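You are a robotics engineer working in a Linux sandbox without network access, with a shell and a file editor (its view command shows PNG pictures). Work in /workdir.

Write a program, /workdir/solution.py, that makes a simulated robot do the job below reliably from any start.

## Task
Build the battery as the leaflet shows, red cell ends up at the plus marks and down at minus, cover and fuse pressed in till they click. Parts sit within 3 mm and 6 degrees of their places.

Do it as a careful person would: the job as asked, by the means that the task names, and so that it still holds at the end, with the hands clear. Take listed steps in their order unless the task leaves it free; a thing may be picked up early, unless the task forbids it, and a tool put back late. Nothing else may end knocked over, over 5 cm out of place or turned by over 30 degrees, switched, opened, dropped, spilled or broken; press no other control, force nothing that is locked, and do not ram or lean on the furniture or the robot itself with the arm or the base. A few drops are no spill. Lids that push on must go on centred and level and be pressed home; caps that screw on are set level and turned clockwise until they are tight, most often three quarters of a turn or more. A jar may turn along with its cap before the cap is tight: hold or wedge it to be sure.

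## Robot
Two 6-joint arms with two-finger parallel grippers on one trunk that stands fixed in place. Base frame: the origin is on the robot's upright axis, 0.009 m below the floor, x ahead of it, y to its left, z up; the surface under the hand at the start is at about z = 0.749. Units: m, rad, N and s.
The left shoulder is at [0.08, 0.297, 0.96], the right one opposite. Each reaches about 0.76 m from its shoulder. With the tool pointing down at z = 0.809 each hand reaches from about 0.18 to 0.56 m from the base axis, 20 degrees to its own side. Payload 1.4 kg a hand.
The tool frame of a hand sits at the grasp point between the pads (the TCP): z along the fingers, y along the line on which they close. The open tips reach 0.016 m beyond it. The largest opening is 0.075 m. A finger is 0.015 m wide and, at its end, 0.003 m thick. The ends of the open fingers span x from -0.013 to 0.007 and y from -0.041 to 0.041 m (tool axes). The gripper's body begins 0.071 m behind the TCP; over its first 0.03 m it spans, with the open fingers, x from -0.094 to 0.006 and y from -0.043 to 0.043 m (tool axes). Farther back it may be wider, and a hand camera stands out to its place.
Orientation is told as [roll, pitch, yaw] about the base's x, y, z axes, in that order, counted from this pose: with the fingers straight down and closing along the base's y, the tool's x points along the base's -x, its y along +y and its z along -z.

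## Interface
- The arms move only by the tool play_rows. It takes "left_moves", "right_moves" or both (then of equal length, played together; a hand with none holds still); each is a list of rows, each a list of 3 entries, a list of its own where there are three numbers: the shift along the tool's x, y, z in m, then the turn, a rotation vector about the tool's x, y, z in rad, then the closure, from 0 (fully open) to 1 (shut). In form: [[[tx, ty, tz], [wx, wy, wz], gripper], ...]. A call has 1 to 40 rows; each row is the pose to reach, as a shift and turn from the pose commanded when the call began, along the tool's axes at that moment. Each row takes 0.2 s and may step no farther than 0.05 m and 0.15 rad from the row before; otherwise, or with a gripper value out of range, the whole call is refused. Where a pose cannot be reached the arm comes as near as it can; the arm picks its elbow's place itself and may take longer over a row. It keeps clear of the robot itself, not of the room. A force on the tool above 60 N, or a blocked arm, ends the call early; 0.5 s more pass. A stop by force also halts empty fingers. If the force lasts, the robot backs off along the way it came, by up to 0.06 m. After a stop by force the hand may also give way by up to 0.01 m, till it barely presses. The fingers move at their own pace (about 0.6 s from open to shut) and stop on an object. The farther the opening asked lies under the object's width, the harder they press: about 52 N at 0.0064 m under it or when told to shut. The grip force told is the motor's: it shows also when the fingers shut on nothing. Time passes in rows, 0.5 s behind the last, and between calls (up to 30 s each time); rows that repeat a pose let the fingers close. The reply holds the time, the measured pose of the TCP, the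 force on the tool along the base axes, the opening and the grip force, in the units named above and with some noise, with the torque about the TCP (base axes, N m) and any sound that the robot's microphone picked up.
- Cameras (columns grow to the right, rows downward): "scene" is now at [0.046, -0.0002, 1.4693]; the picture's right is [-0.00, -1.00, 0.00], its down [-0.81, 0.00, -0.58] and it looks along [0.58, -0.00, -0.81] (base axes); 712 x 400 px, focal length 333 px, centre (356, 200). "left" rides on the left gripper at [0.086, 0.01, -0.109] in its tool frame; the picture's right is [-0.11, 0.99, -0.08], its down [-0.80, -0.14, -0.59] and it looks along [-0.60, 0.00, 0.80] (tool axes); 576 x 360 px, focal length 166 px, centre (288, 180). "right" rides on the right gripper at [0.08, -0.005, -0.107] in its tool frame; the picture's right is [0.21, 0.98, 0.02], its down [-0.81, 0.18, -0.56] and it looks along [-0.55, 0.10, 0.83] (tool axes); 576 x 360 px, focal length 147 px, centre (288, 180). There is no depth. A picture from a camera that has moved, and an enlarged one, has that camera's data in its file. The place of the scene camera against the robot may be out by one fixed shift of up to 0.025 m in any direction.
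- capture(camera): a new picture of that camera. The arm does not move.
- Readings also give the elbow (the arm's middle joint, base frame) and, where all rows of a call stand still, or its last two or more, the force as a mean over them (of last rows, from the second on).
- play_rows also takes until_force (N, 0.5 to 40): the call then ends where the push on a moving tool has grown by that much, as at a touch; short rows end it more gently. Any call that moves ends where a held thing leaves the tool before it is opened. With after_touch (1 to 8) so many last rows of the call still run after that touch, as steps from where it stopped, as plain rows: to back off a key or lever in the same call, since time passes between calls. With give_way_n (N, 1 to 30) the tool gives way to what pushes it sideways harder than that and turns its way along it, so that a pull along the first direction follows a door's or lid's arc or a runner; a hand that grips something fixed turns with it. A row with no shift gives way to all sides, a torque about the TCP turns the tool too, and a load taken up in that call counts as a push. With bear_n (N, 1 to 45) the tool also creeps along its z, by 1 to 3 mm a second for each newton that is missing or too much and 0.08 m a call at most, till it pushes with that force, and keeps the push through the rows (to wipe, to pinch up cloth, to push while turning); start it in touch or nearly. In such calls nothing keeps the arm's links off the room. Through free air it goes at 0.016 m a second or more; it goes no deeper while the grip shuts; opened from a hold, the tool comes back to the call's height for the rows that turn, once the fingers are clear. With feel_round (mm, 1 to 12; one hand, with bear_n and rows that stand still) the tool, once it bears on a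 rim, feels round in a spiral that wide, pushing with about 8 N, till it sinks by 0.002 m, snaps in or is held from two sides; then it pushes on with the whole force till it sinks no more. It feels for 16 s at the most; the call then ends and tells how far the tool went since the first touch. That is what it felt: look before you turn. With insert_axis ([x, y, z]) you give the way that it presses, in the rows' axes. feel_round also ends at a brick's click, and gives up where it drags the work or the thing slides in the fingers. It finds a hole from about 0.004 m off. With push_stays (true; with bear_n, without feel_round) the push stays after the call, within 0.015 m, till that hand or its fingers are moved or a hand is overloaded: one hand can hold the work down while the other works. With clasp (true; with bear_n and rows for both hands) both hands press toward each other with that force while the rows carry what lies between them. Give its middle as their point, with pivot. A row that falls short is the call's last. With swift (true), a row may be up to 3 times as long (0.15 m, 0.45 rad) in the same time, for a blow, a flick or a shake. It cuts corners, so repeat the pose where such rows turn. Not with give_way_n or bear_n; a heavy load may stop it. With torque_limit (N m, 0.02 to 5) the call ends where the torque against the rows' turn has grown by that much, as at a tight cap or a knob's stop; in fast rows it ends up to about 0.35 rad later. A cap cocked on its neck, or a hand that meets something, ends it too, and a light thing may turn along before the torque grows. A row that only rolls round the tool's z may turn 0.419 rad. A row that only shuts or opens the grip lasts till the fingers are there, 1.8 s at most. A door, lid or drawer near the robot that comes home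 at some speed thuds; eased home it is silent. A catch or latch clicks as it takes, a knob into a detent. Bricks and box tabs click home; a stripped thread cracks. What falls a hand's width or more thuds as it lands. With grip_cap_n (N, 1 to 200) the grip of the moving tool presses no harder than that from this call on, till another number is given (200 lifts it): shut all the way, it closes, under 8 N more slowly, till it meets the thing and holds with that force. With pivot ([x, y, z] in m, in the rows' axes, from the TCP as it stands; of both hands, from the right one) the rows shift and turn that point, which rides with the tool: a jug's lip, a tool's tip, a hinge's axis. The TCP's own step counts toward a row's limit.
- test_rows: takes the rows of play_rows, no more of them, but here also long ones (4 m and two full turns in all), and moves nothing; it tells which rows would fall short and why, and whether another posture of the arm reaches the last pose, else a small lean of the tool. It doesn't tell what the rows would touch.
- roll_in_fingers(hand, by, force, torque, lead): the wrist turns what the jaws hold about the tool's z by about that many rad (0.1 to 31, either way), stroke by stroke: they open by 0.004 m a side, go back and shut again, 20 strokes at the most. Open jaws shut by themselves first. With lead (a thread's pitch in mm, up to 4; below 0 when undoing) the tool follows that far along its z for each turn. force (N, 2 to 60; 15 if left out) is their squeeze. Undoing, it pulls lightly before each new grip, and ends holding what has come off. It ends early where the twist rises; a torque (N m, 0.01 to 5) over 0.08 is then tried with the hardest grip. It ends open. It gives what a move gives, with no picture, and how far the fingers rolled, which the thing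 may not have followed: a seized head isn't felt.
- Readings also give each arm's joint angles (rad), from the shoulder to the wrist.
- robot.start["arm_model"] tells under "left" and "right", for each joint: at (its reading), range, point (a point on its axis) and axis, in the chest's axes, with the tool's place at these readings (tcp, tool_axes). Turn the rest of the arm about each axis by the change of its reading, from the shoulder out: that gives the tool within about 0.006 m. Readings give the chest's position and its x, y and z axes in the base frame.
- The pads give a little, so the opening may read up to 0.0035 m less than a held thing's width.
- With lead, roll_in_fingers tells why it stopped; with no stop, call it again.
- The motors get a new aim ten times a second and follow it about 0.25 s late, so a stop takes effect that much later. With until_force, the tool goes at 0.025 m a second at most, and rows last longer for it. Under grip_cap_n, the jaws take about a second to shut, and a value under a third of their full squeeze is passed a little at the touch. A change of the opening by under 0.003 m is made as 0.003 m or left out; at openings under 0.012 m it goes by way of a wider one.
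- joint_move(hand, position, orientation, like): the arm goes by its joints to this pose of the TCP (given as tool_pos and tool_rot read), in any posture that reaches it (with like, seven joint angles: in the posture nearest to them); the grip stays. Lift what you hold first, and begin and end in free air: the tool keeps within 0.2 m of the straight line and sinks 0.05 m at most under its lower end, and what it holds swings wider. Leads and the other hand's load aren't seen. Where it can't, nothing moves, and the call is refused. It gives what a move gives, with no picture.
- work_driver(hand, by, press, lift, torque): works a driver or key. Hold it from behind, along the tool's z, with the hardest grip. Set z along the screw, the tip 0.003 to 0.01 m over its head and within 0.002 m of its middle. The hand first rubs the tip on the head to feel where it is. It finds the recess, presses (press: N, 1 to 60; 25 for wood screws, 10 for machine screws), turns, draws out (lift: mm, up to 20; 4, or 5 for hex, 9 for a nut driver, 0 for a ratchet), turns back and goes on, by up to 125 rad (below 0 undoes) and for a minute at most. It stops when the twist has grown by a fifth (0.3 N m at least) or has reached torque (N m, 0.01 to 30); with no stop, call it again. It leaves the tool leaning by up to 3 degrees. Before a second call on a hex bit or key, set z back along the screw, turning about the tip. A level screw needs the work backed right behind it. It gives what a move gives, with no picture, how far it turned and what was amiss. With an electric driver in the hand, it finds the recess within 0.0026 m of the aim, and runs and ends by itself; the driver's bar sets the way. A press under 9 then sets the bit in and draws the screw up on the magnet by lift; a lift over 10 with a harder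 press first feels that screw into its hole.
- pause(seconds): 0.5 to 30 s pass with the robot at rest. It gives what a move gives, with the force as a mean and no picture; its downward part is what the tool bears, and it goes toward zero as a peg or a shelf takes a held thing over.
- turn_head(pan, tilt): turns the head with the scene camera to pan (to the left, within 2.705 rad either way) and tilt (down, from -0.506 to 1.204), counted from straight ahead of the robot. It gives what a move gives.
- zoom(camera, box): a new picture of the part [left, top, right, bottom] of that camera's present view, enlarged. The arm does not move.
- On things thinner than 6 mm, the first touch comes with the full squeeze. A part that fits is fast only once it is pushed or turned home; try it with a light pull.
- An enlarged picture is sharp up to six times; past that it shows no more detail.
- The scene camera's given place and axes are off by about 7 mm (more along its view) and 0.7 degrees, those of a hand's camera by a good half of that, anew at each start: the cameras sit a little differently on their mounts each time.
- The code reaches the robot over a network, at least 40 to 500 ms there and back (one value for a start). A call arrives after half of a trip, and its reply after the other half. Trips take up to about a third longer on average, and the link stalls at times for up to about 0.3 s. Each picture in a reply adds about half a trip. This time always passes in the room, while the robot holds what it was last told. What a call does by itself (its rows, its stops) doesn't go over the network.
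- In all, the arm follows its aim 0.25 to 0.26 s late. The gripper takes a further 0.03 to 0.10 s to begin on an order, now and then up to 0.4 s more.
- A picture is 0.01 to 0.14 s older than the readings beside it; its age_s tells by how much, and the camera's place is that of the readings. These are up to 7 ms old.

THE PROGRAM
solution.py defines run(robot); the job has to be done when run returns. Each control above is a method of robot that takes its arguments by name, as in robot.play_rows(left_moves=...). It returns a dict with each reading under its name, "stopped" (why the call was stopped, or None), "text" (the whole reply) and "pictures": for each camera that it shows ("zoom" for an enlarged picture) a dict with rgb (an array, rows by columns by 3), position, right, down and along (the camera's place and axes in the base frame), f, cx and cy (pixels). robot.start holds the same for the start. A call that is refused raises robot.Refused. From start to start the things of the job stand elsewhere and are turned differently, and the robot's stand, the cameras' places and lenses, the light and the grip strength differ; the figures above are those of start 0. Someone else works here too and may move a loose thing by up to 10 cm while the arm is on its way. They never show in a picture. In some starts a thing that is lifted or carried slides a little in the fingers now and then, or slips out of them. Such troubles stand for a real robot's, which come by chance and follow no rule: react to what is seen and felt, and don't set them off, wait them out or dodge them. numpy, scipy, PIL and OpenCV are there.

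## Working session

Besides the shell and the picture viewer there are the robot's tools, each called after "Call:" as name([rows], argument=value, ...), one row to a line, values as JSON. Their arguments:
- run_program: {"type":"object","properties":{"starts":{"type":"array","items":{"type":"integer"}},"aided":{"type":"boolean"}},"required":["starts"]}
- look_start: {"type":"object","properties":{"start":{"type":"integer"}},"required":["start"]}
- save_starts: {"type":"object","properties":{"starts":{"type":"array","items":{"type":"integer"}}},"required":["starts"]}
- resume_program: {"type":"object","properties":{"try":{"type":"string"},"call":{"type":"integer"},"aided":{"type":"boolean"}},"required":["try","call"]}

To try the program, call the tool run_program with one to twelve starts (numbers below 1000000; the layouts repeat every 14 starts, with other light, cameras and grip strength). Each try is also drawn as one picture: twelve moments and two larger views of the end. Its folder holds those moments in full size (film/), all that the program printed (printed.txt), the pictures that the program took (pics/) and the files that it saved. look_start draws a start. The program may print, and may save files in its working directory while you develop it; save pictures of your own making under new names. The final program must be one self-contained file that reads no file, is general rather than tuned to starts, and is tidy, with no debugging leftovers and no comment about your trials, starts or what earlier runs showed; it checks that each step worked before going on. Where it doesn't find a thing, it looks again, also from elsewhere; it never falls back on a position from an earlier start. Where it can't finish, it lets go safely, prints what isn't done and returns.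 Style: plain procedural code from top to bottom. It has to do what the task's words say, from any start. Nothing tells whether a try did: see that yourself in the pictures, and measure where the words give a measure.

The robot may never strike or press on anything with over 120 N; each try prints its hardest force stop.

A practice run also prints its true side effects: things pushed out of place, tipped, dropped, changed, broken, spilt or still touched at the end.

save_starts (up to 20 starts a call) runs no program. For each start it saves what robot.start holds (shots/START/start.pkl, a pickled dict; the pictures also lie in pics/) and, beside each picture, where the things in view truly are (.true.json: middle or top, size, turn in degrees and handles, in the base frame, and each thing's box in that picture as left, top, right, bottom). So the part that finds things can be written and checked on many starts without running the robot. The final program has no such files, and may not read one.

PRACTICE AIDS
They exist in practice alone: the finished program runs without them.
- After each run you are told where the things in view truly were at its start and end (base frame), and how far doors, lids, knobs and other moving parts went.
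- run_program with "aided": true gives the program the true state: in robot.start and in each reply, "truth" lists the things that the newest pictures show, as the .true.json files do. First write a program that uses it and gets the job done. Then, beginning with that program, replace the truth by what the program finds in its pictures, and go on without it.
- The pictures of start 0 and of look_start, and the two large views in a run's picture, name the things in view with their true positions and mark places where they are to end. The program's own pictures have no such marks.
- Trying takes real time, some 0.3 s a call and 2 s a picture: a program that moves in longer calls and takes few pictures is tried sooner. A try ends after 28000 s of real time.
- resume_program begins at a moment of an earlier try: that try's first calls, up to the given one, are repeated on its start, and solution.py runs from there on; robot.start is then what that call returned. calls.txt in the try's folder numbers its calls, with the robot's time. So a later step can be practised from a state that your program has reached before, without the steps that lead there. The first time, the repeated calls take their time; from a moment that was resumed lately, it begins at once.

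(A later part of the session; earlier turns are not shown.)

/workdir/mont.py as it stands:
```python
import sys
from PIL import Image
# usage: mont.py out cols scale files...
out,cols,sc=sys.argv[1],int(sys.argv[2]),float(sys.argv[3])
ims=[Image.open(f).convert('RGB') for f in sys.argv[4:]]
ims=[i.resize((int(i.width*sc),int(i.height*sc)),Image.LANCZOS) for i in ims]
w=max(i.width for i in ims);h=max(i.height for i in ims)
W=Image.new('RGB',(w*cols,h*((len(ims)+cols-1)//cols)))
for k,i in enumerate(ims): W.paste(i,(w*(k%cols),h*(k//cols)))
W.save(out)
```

```bash
cd /workdir; cat > summ2.py <<'E'
import json,glob,pickle,sys,os
S=sorted(map(int,os.listdir('shots')),key=lambda s:(s%14,s))
for s in S:
    T={}
    for c in ['scene','left','right']:
        for t in json.load(open(f'shots/{s}/pics/000_{c}.true.json'))['things']:
            T[(t['name'],tuple(t['centre']))]=t
    L=list(T.values())
    def f(n):
        for t in L:
            if t['name']==n: return '%d,%d y%d t%d'%(t['centre'][0]*1000,t['centre'][1]*1000,t['yaw'],t['tilt'])
        return '-'
    cs=[t for t in L if t['name']=='battery cell']
    cv=[t for t in L if t['name']=='battery cover'][0]
    print(s%14,s,int(cv['size'][0]*1000),'B',f('battery base'),'|C',f('battery cover'),'|F',f('blade fuse'),'|S',f('cell spacer'),'|P',f('contact board'),'|',sum(t['tilt']<10 for t in cs),sum(t['tilt']>170 for t in cs),len(cs))
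E
python3 summ2.py
```

```text
0 0 124 B 593,3 y-83 t0 |C 673,205 y95 t0 |F 501,-153 y-149 t90 |S 608,-187 y86 t0 |P 688,-174 y103 t0 | 5 5 10
0 14 124 B - |C 673,205 y95 t0 |F 501,-153 y-149 t90 |S 608,-187 y86 t0 |P 688,-174 y103 t0 | 5 5 10
0 28 124 B - |C 673,205 y95 t0 |F 501,-153 y-149 t90 |S 608,-187 y86 t0 |P 688,-174 y103 t0 | 5 5 10
0 42 124 B 593,3 y-83 t0 |C 673,205 y95 t0 |F 501,-153 y-149 t90 |S 608,-187 y86 t0 |P 688,-174 y103 t0 | 5 5 10
1 1 114 B 568,-49 y-85 t0 |C 626,78 y94 t90 |F 459,-202 y-109 t90 |S 565,-222 y-85 t0 |P 658,-230 y-59 t6 | 5 5 10
1 15 114 B 568,-49 y-85 t0 |C 626,78 y94 t90 |F 459,-202 y-109 t90 |S 565,-222 y-85 t0 |P 658,-230 y-59 t6 | 5 5 10
1 29 114 B 568,-49 y-85 t0 |C 626,78 y94 t90 |F 459,-202 y-109 t90 |S 565,-222 y-85 t0 |P 658,-230 y-59 t6 | 5 5 10
1 43 114 B 568,-49 y-85 t0 |C 626,78 y94 t90 |F 459,-202 y-109 t90 |S 565,-222 y-85 t0 |P - | 5 5 10
2 2 124 B 573,-28 y-91 t0 |C 682,142 y82 t0 |F 440,-246 y-80 t90 |S 550,-216 y89 t0 |P 644,-217 y-91 t0 | 5 5 10
2 16 124 B 573,-28 y-91 t0 |C 682,142 y82 t0 |F 440,-246 y-80 t90 |S 550,-216 y89 t0 |P 644,-217 y-91 t0 | 5 5 10
2 30 124 B 573,-29 y-91 t0 |C 682,141 y82 t0 |F 440,-246 y-80 t90 |S 550,-216 y89 t0 |P 644,-217 y-91 t0 | 5 5 10
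2 44 124 B 573,-28 y-91 t0 |C 682,142 y82 t0 |F 440,-246 y-80 t90 |S 550,-216 y89 t0 |P 644,-217 y-91 t0 | 5 5 10
3 3 118 B - |C 590,82 y81 t90 |F 388,-263 y101 t90 |S 588,-264 y31 t6 |P 479,-284 y103 t0 | 5 5 10
3 17 118 B - |C 590,82 y81 t90 |F 388,-263 y101 t90 |S 587,-264 y31 t6 |P 479,-284 y103 t0 | 5 5 10
3 31 118 B - |C 590,82 y81 t90 |F 388,-263 y101 t90 |S 588,-264 y31 t6 |P 479,-284 y103 t0 | 5 5 10
3 45 118 B 541,-93 y-95 t0 |C 590,82 y81 t90 |F 388,-263 y101 t90 |S 587,-264 y31 t6 |P 479,-284 y103 t0 | 5 5 10
4 4 123 B 564,0 y-87 t0 |C 648,176 y11 t90 |F 415,-183 y-88 t180 |S 538,-198 y84 t0 |P 623,-186 y102 t0 | 5 5 10
4 18 123 B - |C 648,176 y11 t90 |F 416,-185 y-83 t180 |S 538,-198 y84 t0 |P 623,-186 y102 t0 | 5 5 10
4 32 123 B 564,0 y-87 t0 |C 648,176 y11 t90 |F 418,-180 y-87 t90 |S 538,-198 y84 t0 |P 623,-186 y102 t0 | 5 5 10
4 46 123 B - |C 648,176 y11 t90 |F 417,-182 y-85 t180 |S 538,-198 y84 t0 |P 623,-186 y102 t0 | 5 5 10
5 5 123 B 566,-64 y-86 t0 |C 646,140 y-72 t0 |F 450,-309 y-17 t90 |S 559,-251 y-86 t0 |P 663,-247 y127 t0 | 5 5 10
5 19 123 B 566,-64 y-86 t0 |C 646,140 y-72 t0 |F 450,-309 y-17 t90 |S 559,-251 y-86 t0 |P 663,-247 y127 t0 | 5 5 10
5 33 123 B 566,-64 y-86 t0 |C 646,140 y-72 t0 |F 450,-309 y-17 t90 |S 559,-251 y-86 t0 |P 663,-247 y127 t0 | 5 5 10
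5 47 123 B 566,-64 y-86 t0 |C 646,140 y-72 t0 |F 450,-309 y-17 t90 |S 559,-251 y-86 t0 |P 663,-247 y127 t0 | 5 5 10
6 6 123 B - |C 593,184 y-62 t90 |F 412,-276 y77 t90 |S 608,-229 y-95 t0 |P 505,-227 y134 t6 | 5 5 10
6 20 123 B - |C 593,184 y-62 t90 |F 412,-276 y77 t90 |S 608,-229 y-95 t0 |P 505,-227 y134 t6 | 5 5 10
6 34 123 B - |C 593,184 y-62 t90 |F 412,-276 y77 t90 |S 608,-229 y-95 t0 |P 505,-227 y134 t6 | 5 5 10
6 48 123 B 532,-28 y-88 t0 |C 593,184 y-62 t90 |F 412,-276 y77 t90 |S 608,-229 y-95 t0 |P 505,-227 y134 t6 | 5 5 10
7 7 123 B - |C 586,107 y-68 t90 |F 444,-224 y100 t90 |S 500,-279 y-179 t4 |P 610,-294 y102 t6 | 5 5 10
7 21 123 B 537,-93 y-87 t0 |C 586,107 y-68 t90 |F 444,-224 y100 t90 |S 500,-279 y-179 t4 |P 610,-294 y102 t6 | 5 5 10
7 35 123 B - |C 586,107 y-68 t90 |F 444,-224 y100 t90 |S 500,-279 y-179 t4 |P 610,-294 y102 t6 | 5 5 10
7 49 123 B 537,-93 y-87 t0 |C 586,107 y-68 t90 |F 444,-224 y100 t90 |S 500,-279 y-179 t4 |P 610,-294 y102 t6 | 5 5 10
8 8 123 B - |C 599,187 y177 t90 |F 383,-293 y-67 t90 |S 508,-229 y90 t0 |P 597,-232 y85 t0 | 5 5 10
8 22 123 B - |C 599,187 y177 t90 |F 383,-293 y-67 t90 |S 508,-229 y90 t0 |P 597,-232 y85 t0 | 5 5 10
8 36 123 B - |C 599,187 y177 t90 |F 383,-293 y-67 t90 |S 508,-229 y90 t0 |P 597,-232 y85 t0 | 5 5 10
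8 50 123 B - |C 599,188 y177 t90 |F 383,-293 y-67 t90 |S 508,-229 y90 t0 |P 597,-232 y85 t0 | 5 5 10
9 9 123 B - |C 643,32 y101 t90 |F 398,-336 y143 t90 |S 497,-271 y83 t0 |P 599,-293 y129 t0 | 5 5 10
9 23 123 B 539,-88 y-97 t0 |C 643,32 y101 t90 |F 398,-336 y143 t90 |S 497,-271 y83 t0 |P 599,-293 y129 t0 | 5 5 10
9 37 123 B 539,-88 y-97 t0 |C 643,32 y101 t90 |F 398,-336 y143 t90 |S 497,-271 y83 t0 |P 599,-293 y129 t0 | 5 5 10
9 51 123 B - |C 643,32 y101 t90 |F 398,-336 y143 t90 |S 497,-271 y83 t0 |P 599,-293 y129 t0 | 5 5 10
10 10 123 B 520,-94 y-89 t0 |C 606,84 y106 t0 |F 422,-229 y70 t90 |S 486,-303 y76 t6 |P 596,-278 y-89 t0 | 5 5 10
10 24 123 B 520,-94 y-89 t0 |C 606,85 y106 t0 |F 422,-229 y70 t90 |S 486,-303 y76 t6 |P 596,-278 y-89 t0 | 5 5 10
10 38 123 B 520,-94 y-89 t0 |C 606,85 y106 t0 |F 422,-229 y70 t90 |S 486,-303 y76 t6 |P 596,-278 y-89 t0 | 5 5 10
10 52 123 B 520,-94 y-89 t0 |C 606,85 y106 t0 |F 422,-229 y70 t90 |S 486,-303 y76 t6 |P 596,-278 y-89 t0 | 5 5 10
11 11 123 B 555,-106 y-89 t0 |C 622,88 y-87 t90 |F 427,-195 y-59 t90 |S 513,-294 y-85 t0 |P 606,-295 y103 t0 | 5 5 10
11 25 123 B - |C 622,88 y-87 t90 |F 427,-194 y-59 t90 |S 513,-294 y-85 t0 |P 606,-295 y103 t0 | 5 5 10
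11 39 123 B 555,-106 y-89 t0 |C 622,88 y-87 t90 |F 427,-195 y-59 t90 |S 513,-294 y-85 t0 |P 606,-295 y103 t0 | 5 5 10
11 53 123 B - |C 622,88 y-87 t90 |F 427,-195 y-59 t90 |S 513,-294 y-85 t0 |P 606,-295 y103 t0 | 5 5 10
12 12 121 B 546,-157 y-95 t0 |C 631,1 y82 t0 |F 401,-251 y-150 t90 |S 588,-355 y-111 t0 |P 500,-336 y-100 t0 | 5 5 10
12 26 121 B 546,-157 y-95 t0 |C 631,1 y82 t0 |F 401,-251 y-150 t90 |S 588,-355 y-111 t0 |P 500,-336 y-100 t0 | 5 5 10
12 40 121 B - |C 631,1 y82 t0 |F 401,-251 y-150 t90 |S 588,-355 y-111 t0 |P 500,-336 y-100 t0 | 5 5 10
13 13 120 B 551,-42 y-92 t0 |C 626,140 y4 t90 |F 437,-257 y-73 t90 |S 523,-197 y70 t6 |P 615,-225 y88 t0 | 4 5 10
13 27 120 B - |C 626,140 y4 t90 |F - |S 523,-197 y70 t6 |P 615,-225 y88 t0 | 4 5 10
13 41 120 B - |C 626,140 y4 t90 |F 437,-257 y-73 t90 |S 523,-197 y70 t6 |P 615,-225 y88 t0 | 4 5 10
```

```bash
mkdir -p /workdir/dev; cd /workdir; cat > dev/geo.py <<'E'
import pickle,numpy as np
np.set_printoptions(precision=4,suppress=True,linewidth=160)
for s in (0,1,6,20):
  d=pickle.load(open(f'shots/{s}/start.pkl','rb'))
  print(s,d['chest position'],d['pictures']['scene']['position'],d['pictures']['scene']['f'],d['head pan, tilt'])
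  for h in ('left','right'):
    m=d['arm_model'][h];P=np.array(m['point']);A=np.array(m['axis']);T=np.array(m['tcp']);R=np.array(m['tool_axes']).T;q=np.array(m['at'])
    n=A[1];rad=np.cross(n,[0,0,1.])
    t=np.linalg.lstsq(np.c_[A[5],-A[6]],P[6]-P[5],rcond=None);W=P[5]+A[5]*t[0][0]
    pl=lambda p:np.array([(p-P[0])@rad,(p-P[0])@n,p[2]])
    ang=lambda v:np.arctan2(v@rad,v[2])
    u=P[3]-P[1];f=P[4]-P[3];w=W-P[4]
    c=d['pictures'][h]
    print(' ',h,'az',round(np.arctan2(rad[1],rad[0]),4),q[0],'sh',pl(P[1]),'L',np.linalg.norm([u,f,w],axis=1),'off',np.array([ang(u)-q[1],ang(f)-ang(u)-q[3],ang(w)%(2*np.pi)-ang(f)-q[4]]),'Wt',R.T@(W-T),'lat',round(pl(W)[1],4),round(A[5]@w,5),'cam',R.T@(c['position']-T-d['chest position']),R.T@c['along'],c['f'])
E
python3 dev/geo.py; python3 -c "import mujoco" ; python3 -c "import matplotlib; print(matplotlib.__version__)"; python3 -c "import numba"; pip list 2>/dev/null
```

```text
0 [0.0002, 0.0001, 0.9601] [ 0.046  -0.0002  1.4693] 332.6 [-0.002, 0.949]
  left az -0.1279 0.12776 sh [ 0.02   -0.0001  0.    ] L [0.264  0.2522 0.0741] off [ 0.0003 -0.2405  0.24  ] Wt [-0.044  -0.0001 -0.1663] lat -0.0 2e-05 cam [ 0.0875  0.0101 -0.1087] [-0.5963 -0.0005  0.8027] 166.3
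  right az 0.8128 0.8128 sh [0.0199 0.     0.    ] L [0.264  0.2522 0.074 ] off [ 0.0004 -0.2408  0.2403] Wt [-0.044  -0.     -0.1663] lat -0.0 -1e-05 cam [ 0.0805 -0.0058 -0.108 ] [-0.5469  0.0992  0.8313] 147.2
1 [0.0002, -0.0002, 0.9599] [ 0.042  -0.0401  1.4748] 252.6 [-0.428, 0.892]
  left az -0.3248 0.32481 sh [ 0.02 -0.    0.  ] L [0.264  0.2522 0.074 ] off [ 0.0001 -0.2401  0.2394] Wt [-0.044   0.     -0.1663] lat 0.0 4e-05 cam [ 0.0849  0.0086 -0.1061] [-0.6653 -0.0831  0.7421] 163.0
  right az 0.7641 0.76411 sh [0.02   0.0001 0.    ] L [0.264  0.2523 0.074 ] off [-0.0001 -0.2402  0.2402] Wt [-0.044  -0.     -0.1663] lat -0.0 1e-05 cam [ 0.0863 -0.0066 -0.1048] [-0.5738  0.0129  0.8189] 165.0
6 [0.0, -0.0, 0.9599] [0.0445 0.0052 1.468 ] 304.1 [0.056, 0.965]
  left az -0.2303 0.23038 sh [ 0.02 -0.    0.  ] L [0.264  0.2522 0.074 ] off [-0.0002 -0.2399  0.2395] Wt [-0.044   0.     -0.1663] lat 0.0 5e-05 cam [ 0.0767  0.0141 -0.1033] [-0.6103 -0.0734  0.7887] 146.0
  right az -0.3497 -0.34976 sh [0.02   0.0001 0.    ] L [0.264  0.2522 0.074 ] off [-0.     -0.2403  0.2403] Wt [-0.044   0.     -0.1662] lat -0.0 1e-05 cam [ 0.081  -0.0032 -0.1057] [-0.6345  0.1164  0.7641] 139.7
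20 [0.0001, -0.0001, 0.9601] [0.0439 0.0012 1.4672] 291.1 [0.014, 0.974]
  left az -0.1791 0.17907 sh [ 0.02 -0.    0.  ] L [0.264  0.2522 0.074 ] off [-0.0001 -0.2399  0.2404] Wt [-0.044   0.0001 -0.1663] lat 0.0 -3e-05 cam [ 0.0841  0.0093 -0.1055] [-0.5726  0.0101  0.8198] 147.6
  right az -0.3491 -0.34924 sh [0.02 0.   0.  ] L [0.264  0.2523 0.074 ] off [-0.0001 -0.2404  0.2404] Wt [-0.044   0.     -0.1663] lat -0.0 0.0 cam [ 0.0883 -0.0077 -0.108 ] [-0.6742  0.0224  0.7382] 146.5Traceback (most recent call last):
  File "<string>", line 1, in <module>
    import matplotlib; print(matplotlib.__version__)
    ^^^^^^^^^^^^^^^^^
ModuleNotFoundError: No module named 'matplotlib'
Traceback (most recent call last):
  File "<string>", line 1, in <module>
    import numba
ModuleNotFoundError: No module named 'numba'
```

```bash
cd /workdir; cat > dev/kin.py <<'E'
import numpy as np
import cv2
from scipy.spatial.transform import Rotation

DOWN = np.diag([-1.0, 1.0, -1.0])
SIDE = {"left": 1.0, "right": -1.0}
UPPER, FORE, WRIST, CRANK = 0.264, 0.2523, 0.074, 0.2402
WRIST_IN_TOOL = np.array([-0.044, 0.0, -0.1663])
LOW = np.array([-2.5, -1.5, 0.55, -1.5, -1.48, -2.0])
HIGH = np.array([2.5, 2.0, 2.9, 1.5, 1.48, 2.0])


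def rx(a):
    c, s = np.cos(a), np.sin(a)
    return np.array([[1, 0, 0], [0, c, -s], [0, s, c]])


def ry(a):
    c, s = np.cos(a), np.sin(a)
    return np.array([[c, 0, s], [0, 1, 0], [-s, 0, c]])


def rz(a):
    c, s = np.cos(a), np.sin(a)
    return np.array([[c, -s, 0], [s, c, 0], [0, 0, 1]])


def expm(w):
    return cv2.Rodrigues(np.asarray(w, float))[0]


def logm(R):
    return Rotation.from_matrix(R).as_rotvec()


def unit(v):
    return np.asarray(v, float) / max(np.linalg.norm(v), 1e-12)


def wrap(a, period=2 * np.pi):
    return (a + period / 2) % period - period / 2


def shoulder(hand):
    return np.array([0.06, 0.3 * SIDE[hand], 0.96])


def forward(hand, q):
    a, b, c = q[1], q[1] + q[2] - CRANK, q[1] + q[2] + q[3]
    out = 0.02 + UPPER * np.sin(a) + FORE * np.sin(b) + WRIST * np.sin(c)
    up = UPPER * np.cos(a) + FORE * np.cos(b) + WRIST * np.cos(c)
    R = rz(q[0]) @ ry(c) @ rx(q[4]) @ rz(q[5])
    return shoulder(hand) + rz(q[0]) @ [out, 0, up] - R @ WRIST_IN_TOOL, R


def inverse(hand, p, R, strict=True):
    w = p + R @ WRIST_IN_TOOL - shoulder(hand)
    az = np.arctan2(w[1], w[0])
    M = rz(-az) @ R
    c = np.arctan2(M[0, 2], M[2, 2]) % (2 * np.pi)
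    M = ry(-c) @ M
    out = np.hypot(w[0], w[1]) - 0.02 - WRIST * np.sin(c)
    up = w[2] - WRIST * np.cos(c)
    bend = (out ** 2 + up ** 2 - UPPER ** 2 - FORE ** 2) / (2 * UPPER * FORE)
    if abs(bend) > 1 and strict:
        return None
    bend = np.arccos(np.clip(bend, -1, 1))
    a = np.arctan2(out, up) - np.arctan2(FORE * np.sin(bend), UPPER + FORE * np.cos(bend))
    q = np.array([az, a, bend + CRANK, c - a - bend - CRANK, np.arctan2(-M[1, 2], M[2, 2]), np.arctan2(-M[0, 1], M[0, 0])])
    if strict and (np.any(q < LOW) or np.any(q > HIGH)):
        return None
    return q


def read_pose(reply, hand):
    return np.array(reply[hand + "_tool_pos"]), Rotation.from_euler("xyz", reply[hand + "_tool_rot"]).as_matrix() @ DOWN


def read_joints(reply, hand):
    q, s = reply[hand + "_joint angles"], -SIDE[hand]
    return np.array([s * q[0], q[1], q[3], q[4], s * (q[5] - np.pi / 2), s * q[6]])


def project(cam, P):
    d = np.asarray(P, float) - cam["position"]
    depth = np.maximum(d @ cam["along"], 1e-4)
    return np.stack([cam["cx"] + cam["f"] * (d @ cam["right"]) / depth, cam["cy"] + cam["f"] * (d @ cam["down"]) / depth], -1)


def tool(yaw, lean=0.0, roll=0.0):
    return rz(yaw) @ ry(-lean) @ rz(roll) @ DOWN
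E
cat > dev/logger.py <<'E'

# ---- development logging wrapper
import pickle as _pickle, time as _time, traceback as _tb, builtins as _bi
_LOGF = open('log.txt', 'w')
_CALLS = []
def print(*a, **k):
    _bi.print('[%d]' % len(_CALLS), *a, **k, file=_LOGF); _LOGF.flush()
np.set_printoptions(precision=4, suppress=True, linewidth=200)
class _Log:
    def __init__(s, r):
        s._r = r; s.start = r.start; s.Refused = r.Refused; s._f = open('calls.pkl', 'wb'); s._put('start', {}, r.start)
    def _put(s, n, k, r):
        d = {a: b for a, b in r.items() if a != 'pictures'}
        d['pictures'] = {c: {a: b for a, b in p.items() if a != 'rgb'} for c, p in r.get('pictures', {}).items()}
        _pickle.dump((n, k, d, _time.time()), s._f); s._f.flush()
    def __getattr__(s, n):
        def f(**k):
            r = getattr(s._r, n)(**k); _CALLS.append(n); s._put(n, k, r); return r
        return f
_run = run
def run(robot):
    t = _time.time()
    try:
        _run(_Log(robot))
    except Exception:
        print(_tb.format_exc()); _bi.print(_tb.format_exc()[-500:])
    _bi.print('real s', round(_time.time() - t), 'cpu', round(_time.process_time()))
E
cat > dev/util.py <<'E'
import pickle,glob,json,numpy as np,cv2,os
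np.set_printoptions(precision=4,suppress=True,linewidth=200)
def calls(run):
    f=open(f'{run}/calls.pkl','rb');L=[]
    while True:
        try: L.append(pickle.load(f))
        except EOFError: return L
def pic(run,i):
    f=[g for g in glob.glob(f'{run}/pics/{i:03d}_*.png')][0]
    c=json.load(open(f[:-4]+'.json'))
    c={k:(np.array(v) if isinstance(v,list) else v) for k,v in c.items()}
    c['rgb']=cv2.imread(f)[:,:,::-1].copy()
    return c
E
cat > dev/e1.py <<'E'
CMD={}
def go(robot,goals,grip=0,hold=0,speed=0.03,**kw):
    n=1
    for h,(p,R) in goals.items():
        p0,R0=CMD[h]; n=max(n,int(np.ceil(max(np.linalg.norm(p-p0)/speed,np.linalg.norm(logm(R0.T@R))/0.12))))
    mv={}
    for h,(p,R) in goals.items():
        p0,R0=CMD[h]; d=R0.T@(p-p0); w=logm(R0.T@R)
        mv[h+'_moves']=[[list(d*min(1,(i+1)/n)),list(w*min(1,(i+1)/n)),grip] for i in range(n+hold)]
        CMD[h]=(np.array(p),R)
    r=robot.play_rows(**mv,**kw)
    for h in goals:
        p,R=read_pose(r,h); q=read_joints(r,h); qc=inverse(h,*CMD[h],strict=False)
        print(h,'q',q.round(2),'dq mrad',((q-qc)*1000).round(0),'dp',((p-CMD[h][0])*1000).round(1),'fk',((forward(h,q)[0]-p)*1000).round(1),'F',r[h+'_wrist_force'],r['stopped'])
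    return r
def zoom_at(robot,c,P,w,h=None,cam='scene'):
    u,v=project(c,P); h=h or w*400/712
    return robot.zoom(camera=cam,box=[int(u-w/2),int(v-h/2),int(u+w/2),int(v+h/2)])['pictures']['zoom']
A=np.array
E
cat > dev/e1run.py <<'E'
def run(robot):
    s=robot.start
    for h in SIDE: CMD[h]=read_pose(s,h)
    go(robot,{h:(A([0.25,0.45*SIDE[h],1.0]),tool(0)) for h in SIDE})
    for h in SIDE:
        r=robot.joint_move(hand=h,position=[0.25,0.45*SIDE[h],1.0],orientation=[0,0,0]); print(r['text'][:400])
    go(robot,{h:(A([0.25,0.45*SIDE[h],1.0]),tool(0)) for h in SIDE})
    robot.turn_head(pan=0,tilt=0.95)
    c=robot.capture(camera='scene')['pictures']['scene']
    z=zoom_at(robot,c,[0.53,0,0.76],100,100); print(z['rgb'].shape,z['f'])
    z=zoom_at(robot,c,[0.53,0,0.76],250,66); print(z['rgb'].shape,z['f'])
    h='left'
    for p,R,g in [([0.45,0.15,1.1],tool(-0.5,1.57,0),0),([0.45,0.15,1.1],tool(-0.5,2.3,0),0),([0.45,0.15,1.1],tool(-0.5,2.3,0),1),([0.45,0.15,1.1],tool(-0.5,2.3,1.57),1),([0.36,0.0,1.1],tool(-1.57,1.57,0.8),1),([0.36,0.0,1.1],tool(-1.57,1.57,-0.8),0.75),([0.36,0.1,1.0],tool(0,0,0),0.75)]:
        print(inverse(h,A(p),R,False))
        go(robot,{h:(A(p),R)},g,hold=3)
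        zoom_at(robot,c,A(p)+R@[0,0,-0.08],300)
        zoom_at(robot,c,A(p)+R@[0,0,-0.02],118)
        robot.capture(camera=h)
    p=A([0.42,0.05,0.92]);R=tool(-0.3,0.2)
    go(robot,{h:(p,R)},0.7)
    go(robot,{h:(p,R)},0.7,hold=5)
    for ax in range(3):
        for d in (1,1,1,1,-1,-1,-1,-1,-1,-1,1,1):
            p=p+np.eye(3)[ax]*d*0.002
            go(robot,{h:(p,R)},0.7)
    for ax in range(3):
        for d in (1,1,1,-1,-1,-1,-1,-1):
            R=R@expm(np.eye(3)[ax]*d*0.012)
            go(robot,{h:(p,R)},0.7)
E
cat dev/kin.py dev/e1.py dev/e1run.py dev/logger.py > solution.py
```

```text
(no output)
```

Call:
run_program(starts=[6])

```text
start 6: the program ran to its end; ended at 77 s after 98 calls; force stops 0; side effects: none; picture: runs/005_start6/film.png
truly, at the start (base frame, m): battery cell middle [0.398, 0.033, 0.785], turned -56.0 degrees; battery cell middle [0.412, 0.123, 0.785], turned -4.0 degrees; battery cell middle [0.391, 0.159, 0.785], turned 98.0 degrees; battery cell middle [0.394, 0.247, 0.785], turned 154.0 degrees; battery cell middle [0.45, 0.047, 0.785], turned 83.0 degrees; battery cell middle [0.458, 0.15, 0.785], turned -13.0 degrees; battery cell middle [0.456, 0.202, 0.785], turned 122.0 degrees; battery cell middle [0.506, 0.074, 0.785], turned -57.0 degrees; battery cell middle [0.505, 0.126, 0.785], turned 51.0 degrees; battery cell middle [0.535, 0.158, 0.785], turned 97.0 degrees; cell spacer middle [0.608, -0.229, 0.769], turned -95.0 degrees; contact board middle [0.505, -0.227, 0.763], turned 134.0 degrees; battery cover middle [0.593, 0.184, 0.779], turned -62.0 degrees; blade fuse middle [0.412, -0.276, 0.755], turned 77.0 degrees; folded blue t-shirt middle [0.51, -0.502, 0.791], turned -88.0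 degrees; folded blue t-shirt middle [0.512, -0.501, 0.77], turned -87.0 degrees
truly, at the end (base frame, m): battery cell middle [0.398, 0.033, 0.785], turned -56.0 degrees; battery cell middle [0.412, 0.123, 0.785], turned -4.0 degrees; battery cell middle [0.391, 0.159, 0.785], turned 98.0 degrees; battery cell middle [0.394, 0.247, 0.785], turned 154.0 degrees; battery cell middle [0.45, 0.047, 0.785], turned 83.0 degrees; battery cell middle [0.458, 0.15, 0.785], turned -13.0 degrees; battery cell middle [0.456, 0.202, 0.785], turned 122.0 degrees; battery cell middle [0.506, 0.074, 0.785], turned -57.0 degrees; battery cell middle [0.505, 0.126, 0.785], turned 51.0 degrees; battery cell middle [0.535, 0.158, 0.785], turned 97.0 degrees; cell spacer middle [0.608, -0.229, 0.769], turned -95.0 degrees; contact board middle [0.505, -0.227, 0.763], turned 134.0 degrees; battery cover middle [0.593, 0.184, 0.779], turned -62.0 degrees; blade fuse middle [0.412, -0.276, 0.755], turned 77.0 degrees; battery base middle [0.532, -0.028, 0.765], turned -88.0 degrees; battery kit board middle [0.532, -0.033, 0.764], turned -88.0 degrees
real s 54 cpu 1
```

```bash
cd /workdir; R=runs/005_start6; ls $R $R/pics | tr '\n' ' ' | sed 's/[0-9a-z_]*.json//g'; grep '^\[' $R/log.txt | sed 's/  */ /g; s/None//; s/fk \[[^]]*\]//; s/\. / /g' | awk 'NR<30{print;next}{sub(/left q \[[^]]*\]/,"");print}' | cut -c1-170; grep -o 'fk \[[^]]*\]' $R/log.txt | head -8
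```

```text
runs/005_start6: calls.pkl calls.txt film film.png log.txt pics printed.txt solution.py  runs/005_start6/pics:  000_left.png  000_right.png  000_scene.png  007_scene.png  008_zoom.png  009_zoom.png  011_zoom.png  012_zoom.png  013_left.png  016_zoom.png  017_zoom.png  018_left.png  020_zoom.png  021_zoom.png  022_left.png  024_zoom.png  025_zoom.png  026_left.png  029_zoom.png  030_zoom.png  031_left.png  033_zoom.png  034_zoom.png  035_left.png  038_zoom.png  039_zoom.png  040_left.png [1] left q [ 0.56 0 1.75 1.37 -0.01 0.53] dq mrad [ -8 -20 24 -24 -9 -39.] dp [-0.3 -2.3 -1.5]  F [-1.1, -1.3, -1.4] 
[1] right q [-0.56 0.04 1.74 1.37 -0 -0.55] dq mrad [ 6 22 21 -26 -5 18.] dp [ 3 1.9 -10.6]  F [1.0, 1.2, -1.5] 
[2] clock: 2.9
[3] clock: 3.7
[4] left q [ 0.56 0.01 1.75 1.38 -0.01 0.56] dq mrad [ -6 -14 24 -17 -9 -13.] dp [-1.6 -1.7 -2.2]  F [-1.7, -1.5, -2.4] 
[4] right q [-0.56 0.04 1.74 1.38 -0 -0.56] dq mrad [ 5 19 21 -19 -5 8.] dp [ 1.5 1.8 -9.6]  F [0.8, 0.9, -1.6] 
[7] (400, 712, 3) 1216.6
[8] (400, 712, 3) 866.2
[8] [-0.2804 -0.3215 2.3983 -0.5052 0.2196 0.0002]
[9] left q [-0.27 -0.34 2.38 -0.48 0.23 0.01] dq mrad [ 8 -15 -14 23 14 14.] dp [-1.3 2.4 7 ]  F [0.5, 0.3, 1.1] 
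[12] [-0.2909 0.3747 2.6194 -2.1635 0.1554 -0.1404]
[13] left q [-0.27 -0.04 2.65 -1.49 0.21 -0.08] dq mrad [ 19 -410 30 671 57 60.] dp [1.4 0.5 5.1]  F [-0.1, 0.2, 1.3] 
[16] [-0.2909 0.3747 2.6194 -2.1635 0.1554 -0.1404]
[17] left q [-0.27 -0.03 2.65 -1.51 0.21 -0.09] dq mrad [ 19 -408 30 655 57 53.] dp [0.7 0.4 8.4]  F [-0.6, -0.3, 1.3] 
[20] [-0.1701 0.6066 2.4426 -2.2353 0.244 -1.7943]
[21] left q [-0.21 -0 2.65 -1.51 0.25 -0.61] dq mrad [ -39 -609 205 724 8 1188.] dp [-1.2 0 1 ]  F [-0.5, -0.1, 0.8] 
[24] [-0.3834 0.1073 2.075 -0.6094 1.1866 -0.798 ]
[25] left q [-0.51 0.22 1.81 0.28 0.14 -0.11] dq mrad [ -130 118 -267 893 -1042 692.] dp [ 95.2 44.1 -132.1]  F [-1.0, 1.2, -0.8] 
[28] [-0.4624 -0.1114 2.2933 -0.6093 1.1076 0.8016]
[29] left q [-0.64 0.2 1.97 0.2 0.05 1.4 ] dq mrad [ -180 308 -324 806 -1057 596.] dp [ 99.5 44.6 -147 ]  F [3.3, -2.0, -0.4] 
[32] [-0.5266 0.5185 1.089 1.5341 -0 -0.5266]
[33] left q [-0.76 0.71 1.13 1.5 -0.95 -0.66] dq mrad [-230 189 38 -38 -948 -129.] dp [ 53.3 30.3 -27.8]  F [-2.0, 4.4, -1.1] 
[37] left q [-0.66 0.78 1.26 0.86 -0.97 0.01] dq mrad [ -60 118 90 -260 -909 302.] dp [78.3 83.7 -2.2]  F [-0.3, -0.1, 1.0] 
[38] left q [-0.66 0.78 1.26 0.83 -0.97 0.05] dq mrad [ -60 118 90 -293 -909 342.] dp [83.2 81.2 -0.9]  F [0.0, -0.4, 1.2] 
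[39] left q [-0.66 0.78 1.26 0.83 -0.97 0.05] dq mrad [ -62 116 103 -300 -910 344.] dp [81.6 81.2 -2.4]  F [-1.5, 1.0, 1.0] 
[40] left q [-0.66 0.79 1.26 0.83 -0.97 0.06] dq mrad [ -65 117 114 -305 -910 346.] dp [79.2 81.5 -6 ]  F [-3.3, 0.9, -0.5] 
[41] left q [-0.66 0.8 1.25 0.83 -0.97 0.06] dq mrad [ -65 116 124 -308 -911 345.] dp [78.1 82 -7.6]  F [-2.9, 2.4, -0.1] 
[42] left q [-0.65 0.8 1.24 0.83 -0.97 0.06] dq mrad [ -64 113 124 -313 -911 348.] dp [78.8 82.1 -6.8]  F [-2.8, 3.1, -0.2] 
[43] left q [-0.65 0.8 1.24 0.83 -0.97 0.06] dq mrad [ -61 121 112 -308 -911 352.] dp [80.8 82.1 -6.8]  F [-2.3, 2.0, 0.3] 
[44]  dq mrad [ -59 129 100 -306 -910 355.] dp [82.9 82 -6.8]  F [-0.2, -0.9, 1.6] 
[45]  dq mrad [ -56 135 87 -303 -910 357.] dp [85.1 81.7 -6.7]  F [0.3, -1.0, 0.2] 
[46]  dq mrad [ -54 142 95 -309 -909 360.] dp [ 84.7 83.8 -11.8]  F [0.4, -1.0, 0.4] 
[47]  dq mrad [ -51 150 99 -311 -909 362.] dp [ 85 85.2 -15.2]  F [0.1, -2.2, 1.0] 
[48]  dq mrad [ -49 158 95 -311 -908 365.] dp [ 85.7 85.8 -17.3]  F [1.5, -1.6, -0.3] 
[49]  dq mrad [ -51 150 108 -316 -909 362.] dp [ 83.9 85.7 -17.3]  F [0.2, -0.3, -0.1] 
[50]  dq mrad [ -54 142 120 -321 -909 360.] dp [ 82 85.9 -17.4]  F [-0.1, 0.5, -0.6] 
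[51]  dq mrad [ -58 148 109 -317 -910 356.] dp [ 82.1 84 -17.3]  F [-1.7, 0.6, -0.4] 
[52]  dq mrad [ -60 153 103 -314 -911 352.] dp [ 82.1 82.1 -17.2]  F [0.6, -0.9, -0.4] 
[53]  dq mrad [ -64 158 94 -310 -912 349.] dp [ 82.1 80.2 -17.1]  F [0.8, -1.1, 0.5] 
[54]  dq mrad [ -66 163 86 -307 -912 350.] dp [ 82.6 79.6 -17.1]  F [1.4, -1.6, -0.2] 
[55]  dq mrad [ -62 158 94 -310 -912 354.] dp [ 82.6 81.7 -17.2]  F [0.6, -2.2, 1.1] 
[56]  dq mrad [ -58 153 103 -314 -911 357.] dp [ 82.5 83.5 -17.2]  F [0.1, -0.8, -0.4] 
[57]  dq mrad [ -55 148 111 -317 -910 361.] dp [ 82.4 85.2 -17.3]  F [-0.7, 0.0, -0.3] 
[58]  dq mrad [ -53 142 118 -321 -909 365.] dp [ 82.5 86.8 -17.3]  F [-0.6, 1.1, 0.2] 
[59]  dq mrad [ -49 137 127 -325 -909 366.] dp [ 82.4 88.5 -17.4]  F [-1.7, 1.5, 0.1] 
[60]  dq mrad [ -46 131 136 -328 -908 370.] dp [ 81.6 89.6 -17.4]  F [-1.8, 2.3, 0.1] 
[61]  dq mrad [ -50 137 127 -325 -909 366.] dp [ 81.9 87.9 -17.4]  F [-1.3, 0.8, -0.5] 
[62]  dq mrad [ -53 142 118 -321 -909 365.] dp [ 82.3 86.7 -17.5]  F [-1.1, 1.7, -0.5] 
[63]  dq mrad [ -54 142 126 -329 -909 363.] dp [ 81.9 85.9 -19.2]  F [-1.7, 2.6, -0.5] 
[64]  dq mrad [ -56 143 127 -335 -909 363.] dp [ 83.2 84.2 -19.3]  F [-2.2, 2.0, -0.2] 
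[65]  dq mrad [ -56 142 132 -340 -909 363.] dp [ 83.1 84 -20.9]  F [-2.4, 3.1, -0.1] 
[66]  dq mrad [ -56 142 133 -337 -909 356.] dp [ 82.7 83.7 -21 ]  F [-1.2, 2.9, -0.5] 
[67]  dq mrad [ -56 142 125 -327 -909 356.] dp [ 82.5 83.9 -19 ]  F [-1.9, 2.0, 0.4] 
[68]  dq mrad [ -56 143 117 -319 -909 356.] dp [ 82.5 84.1 -17 ]  F [-1.1, 1.3, -0.4] 
[69]  dq mrad [ -54 142 109 -311 -909 356.] dp [ 83.2 84.6 -15.2]  F [-1.1, -0.1, -0.3] 
[70]  dq mrad [ -53 142 101 -305 -909 356.] dp [ 83.3 85.1 -13.1]  F [-0.6, -1.0, 0.3] 
[71]  dq mrad [ -51 142 94 -308 -909 358.] dp [ 85.1 84.9 -11.2]  F [0.7, -0.3, 0.0] 
[72]  dq mrad [ -51 142 86 -308 -909 360.] dp [86.3 84.3 -9.1]  F [1.6, -1.4, 1.0] 
[73]  dq mrad [ -51 142 94 -316 -909 361.] dp [ 86.3 84.1 -11.1]  F [1.2, -1.5, 1.4] 
[74]  dq mrad [ -53 142 101 -324 -909 360.] dp [ 86.4 83.5 -13 ]  F [1.3, -0.3, 0.5] 
[75]  dq mrad [ -57 146 94 -317 -922 355.] dp [ 86.4 83.7 -13.1]  F [0.1, -0.3, 1.0] 
[76]  dq mrad [ -59 150 88 -311 -933 352.] dp [ 86.6 84.3 -13 ]  F [0.3, -1.3, 0.1] 
[77]  dq mrad [ -64 154 81 -304 -936 350.] dp [ 86.1 83.5 -14.1]  F [1.3, -1.5, 0.2] 
[78]  dq mrad [ -59 150 96 -311 -924 358.] dp [ 84.5 85 -16.7]  F [0.1, -0.3, 0.3] 
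[79]  dq mrad [ -55 146 102 -317 -912 362.] dp [ 84.5 84.9 -16.7]  F [-0.7, -0.6, -0.3] 
[80]  dq mrad [ -53 142 111 -324 -899 367.] dp [ 84.1 84.3 -16.5]  F [0.2, -1.0, -0.1] 
[81]  dq mrad [ -49 138 118 -332 -899 371.] dp [ 84.5 84.9 -15 ]  F [-1.3, 0.7, -0.4] 
[82]  dq mrad [ -45 134 125 -339 -898 373.] dp [ 84.5 85.4 -13.5]  F [-0.8, 1.5, 0.3] 
[83]  dq mrad [ -47 121 148 -359 -907 375.] dp [ 84.6 85.7 -13 ]  F [-1.3, 1.6, 0.2] 
[84]  dq mrad [ -48 119 135 -347 -913 354.] dp [86.4 84.5 -9.7]  F [-2.4, 2.9, 0.5] 
[85]  dq mrad [ -49 114 135 -330 -916 337.] dp [85.1 85.1 -8.4]  F [-3.0, 2.9, -0.1] 
[86]  dq mrad [ -47 128 112 -305 -913 337.] dp [84.3 85.9 -8.6]  F [-0.7, -0.3, 0.2] 
[87]  dq mrad [ -47 140 111 -312 -909 341.] dp [ 84.4 85.6 -13.1]  F [0.4, -1.1, 0.7] 
[88]  dq mrad [ -45 153 94 -309 -905 348.] dp [ 85.5 84.3 -14.2]  F [0.7, -2.0, 0.4] 
[89]  dq mrad [ -44 165 107 -330 -899 370.] dp [ 84.6 85.6 -21.3]  F [2.5, -2.3, 0.3] 
[90]  dq mrad [ -44 176 131 -360 -895 391.] dp [ 82.5 87.3 -30.7]  F [2.3, -2.7, 0.1] 
[91]  dq mrad [ -43 175 132 -363 -895 386.] dp [ 82.8 87.1 -30.5]  F [2.2, -1.8, -0.9] 
[92]  dq mrad [ -42 175 133 -366 -895 394.] dp [ 83.6 87.2 -29.8]  F [0.8, -2.6, -0.8] 
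[93]  dq mrad [ -41 174 134 -367 -894 385.] dp [ 83.6 87.2 -29.7]  F [2.1, -1.7, -0.1] 
[94]  dq mrad [ -42 175 133 -366 -895 397.] dp [ 83.6 87.2 -29.6]  F [1.1, 0.3, -1.4] 
[95]  dq mrad [ -43 175 132 -366 -895 408.] dp [ 83.7 87.5 -29.6]  F [1.4, -2.3, -1.0] 
[96]  dq mrad [ -44 176 131 -365 -895 419.] dp [ 83.7 87.2 -29.6]  F [1.2, -0.4, -1.0] 
[97]  dq mrad [ -46 177 130 -365 -895 428.] dp [ 83.7 87.2 -29.6]  F [2.4, -2.1, -1.2] 
[98]  dq mrad [ -45 178 128 -363 -896 424.] dp [ 83.7 87.6 -30.3]  F [1.3, -1.8, -1.5] 
fk [0.2 0.  0.1]
fk [ 0.  -0.3  0.2]
fk [-0.1  0.2 -0.3]
fk [-0.1  0.1  0.1]
fk [ 0.1 -0.2  0.5]
fk [0.4 0.2 0. ]
fk [ 0.2  0.2 -0.4]
fk [ 0.1  0.3 -0.2]
```

```bash
cd /workdir; P=runs/005_start6/pics; python3 mont.py a.png 3 0.9 $P/011_zoom.png $P/012_zoom.png $P/013_left.png $P/020_zoom.png $P/021_zoom.png $P/022_left.png $P/033_zoom.png $P/038_zoom.png $P/040_left.png
```

```text
(no output)
```

View /workdir/a.png

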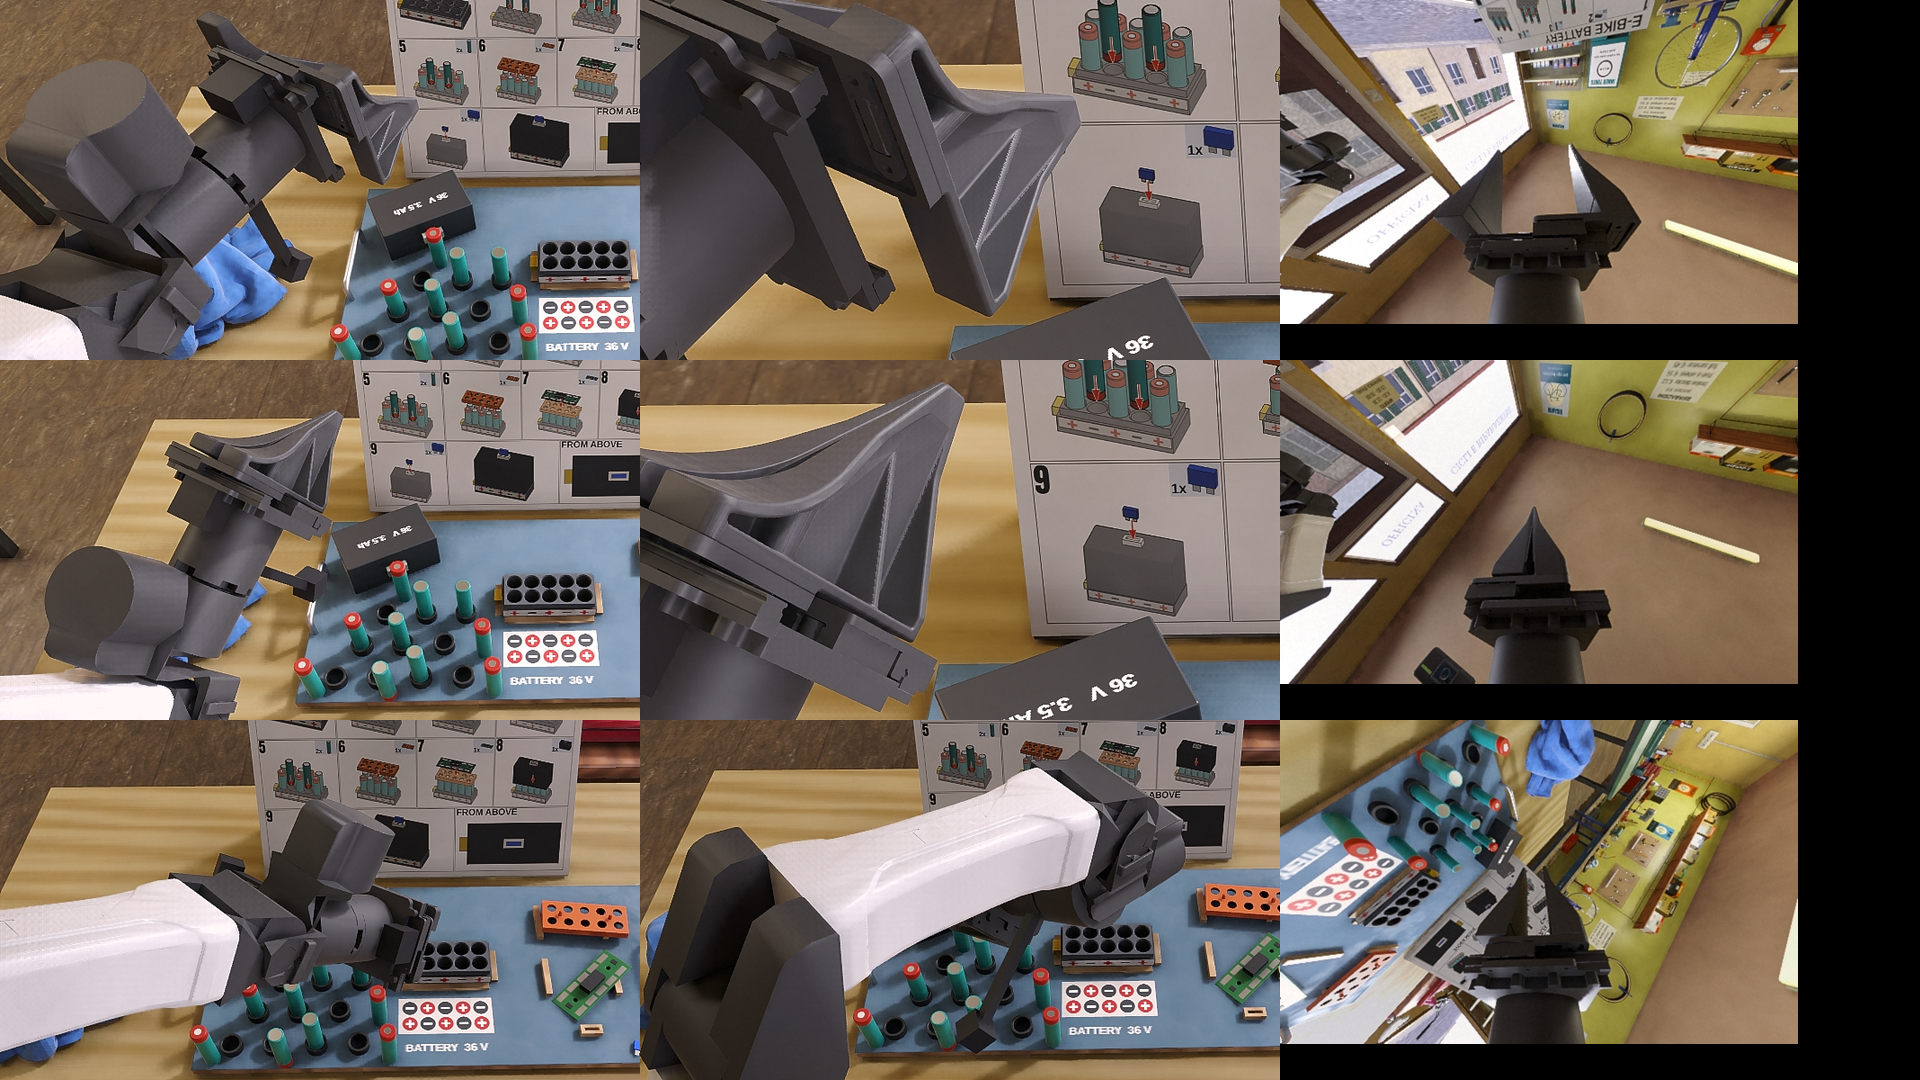

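```bash
cd /workdir; cat > dev/e1.py <<'E'
A=np.array
QC={}
def jgo(robot,goals,grip=0,hold=0,speed=0.035,quiet=False,**kw):
    n=1
    for h,q in goals.items():
        P=[forward(h,QC[h]+(q-QC[h])*t) for t in np.linspace(0,1,11)]
        n=max(n,int(np.ceil(max(max(np.linalg.norm(a[0]-b[0])*10/speed,np.linalg.norm(logm(a[1].T@b[1]))*10/0.13) for a,b in zip(P,P[1:])))))
    mv={}
    for h,q in goals.items():
        p0,R0=forward(h,QC[h]); rows=[]
        for i in range(n+hold):
            p,R=forward(h,QC[h]+(q-QC[h])*min(1,(i+1)/n))
            rows.append([list(R0.T@(p-p0)),list(logm(R0.T@R)),grip])
        mv[h+'_moves']=rows; QC[h]=q.copy()
    r=robot.play_rows(**mv,**kw)
    for h in goals:
        p,R=read_pose(r,h); q=read_joints(r,h)
        print(h,'q',q.round(3),'dq',((q-QC[h])*1000).round(0),'dp',((p-forward(h,QC[h])[0])*1000).round(1),'F',r[h+'_wrist_force'],r[h+'_width'],r['stopped'])
    return r
def sync(robot,h,p,R):
    r=robot.joint_move(hand=h,position=list(p),orientation=list(Rotation.from_matrix(R@DOWN).as_euler('xyz'))); QC[h]=inverse(h,A(p),R,False); return r
def zoom_at(robot,c,P,w,h=None,cam='scene'):
    u,v=project(c,P); h=h or w*400/712
    return robot.zoom(camera=cam,box=[int(u-w/2),int(v-h/2),int(u+w/2),int(v+h/2)])['pictures']['zoom']
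E
cat > dev/e2run.py <<'E'
def run(robot):
    s=robot.start
    for h in SIDE: QC[h]=inverse(h,*read_pose(s,h),False)
    park={h:inverse(h,A([0.25,0.45*SIDE[h],1.0]),tool(0.4*SIDE[h])) for h in SIDE}
    jgo(robot,park)
    for h in SIDE: sync(robot,h,*forward(h,park[h]))
    robot.turn_head(pan=0,tilt=0.95)
    c=robot.capture(camera='scene')['pictures']['scene']
    for h in SIDE:
        for g in (0,0.5,0.9):
            jgo(robot,{h:park[h]},g,hold=3)
            robot.zoom(camera=h,box=[288-80,160-50,288+80,160+50])
    q0={h:inverse(h,A([0.45,0.16*SIDE[h],0.95]),tool(0,0.2)) for h in SIDE}
    jgo(robot,q0)
    t=0
    for d in [1]*6+[-1]*16+[1]*16+[0.3]*6:
        t+=d*0.004
        jgo(robot,{h:q0[h]+t*A([1,1,-1,1,1,1]) for h in SIDE})
    jgo(robot,park)
    rng=np.random.default_rng(0)
    for h in SIDE:
        c0=s['pictures'][h];p0,R0=read_pose(s,h)
        k=0
        while k<22:
            p=A([rng.uniform(0.36,0.56),rng.uniform(-0.15,0.2)*SIDE[h]-0.03,rng.uniform(0.9,1.0)])
            R=rx(rng.uniform(-.4,.4))@tool(-0.4*SIDE[h],rng.uniform(-0.1,0.6),rng.uniform(-1.6,1.6))
            q=inverse(h,p,R)
            if q is None: continue
            cam={a:R@R0.T@c0[a] for a in ('right','down','along')};cam.update(position=p+R@R0.T@(c0['position']-p0),f=c0['f'],cx=288,cy=180)
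            u,v=project(cam,[0.47,-0.03,0.752])
            if not(110<u<466 and 70<v<150): continue
            jgo(robot,{h:q},0); k+=1
            robot.zoom(camera=h,box=[int(u-104),int(v-65),int(u+104),int(v+65)])
        jgo(robot,{h:park[h]})
    B=A([0.532,-0.033,0.785]);Rb=rz(np.radians(2))
    H={h:B+Rb@[-0.01,0.298*SIDE[h],0] for h in SIDE}
    Rt=tool(0.03,0.25)
    jgo(robot,{h:inverse(h,H[h]+[0,0,0.1],Rt) for h in SIDE},0.3)
    jgo(robot,{h:inverse(h,H[h]+[0,0,0.008],Rt) for h in SIDE},0.3,speed=0.015)
    for h in SIDE: zoom_at(robot,c,H[h],118)
    jgo(robot,dict(QC),1,hold=3)
    for k in range(1,6):
        jgo(robot,{h:inverse(h,H[h]+[-0.02*k,0,0.008],Rt) for h in SIDE},1,speed=0.004,until_force=30)
    zoom_at(robot,c,B,350)
    jgo(robot,dict(QC),0.3,hold=3)
    jgo(robot,{h:inverse(h,H[h]+[-0.1,0,0.1],Rt) for h in SIDE},0.3)
    zoom_at(robot,c,B,350)
E
cat dev/kin.py dev/e1.py dev/e2run.py dev/logger.py > solution.py
```

```text
(no output)
```

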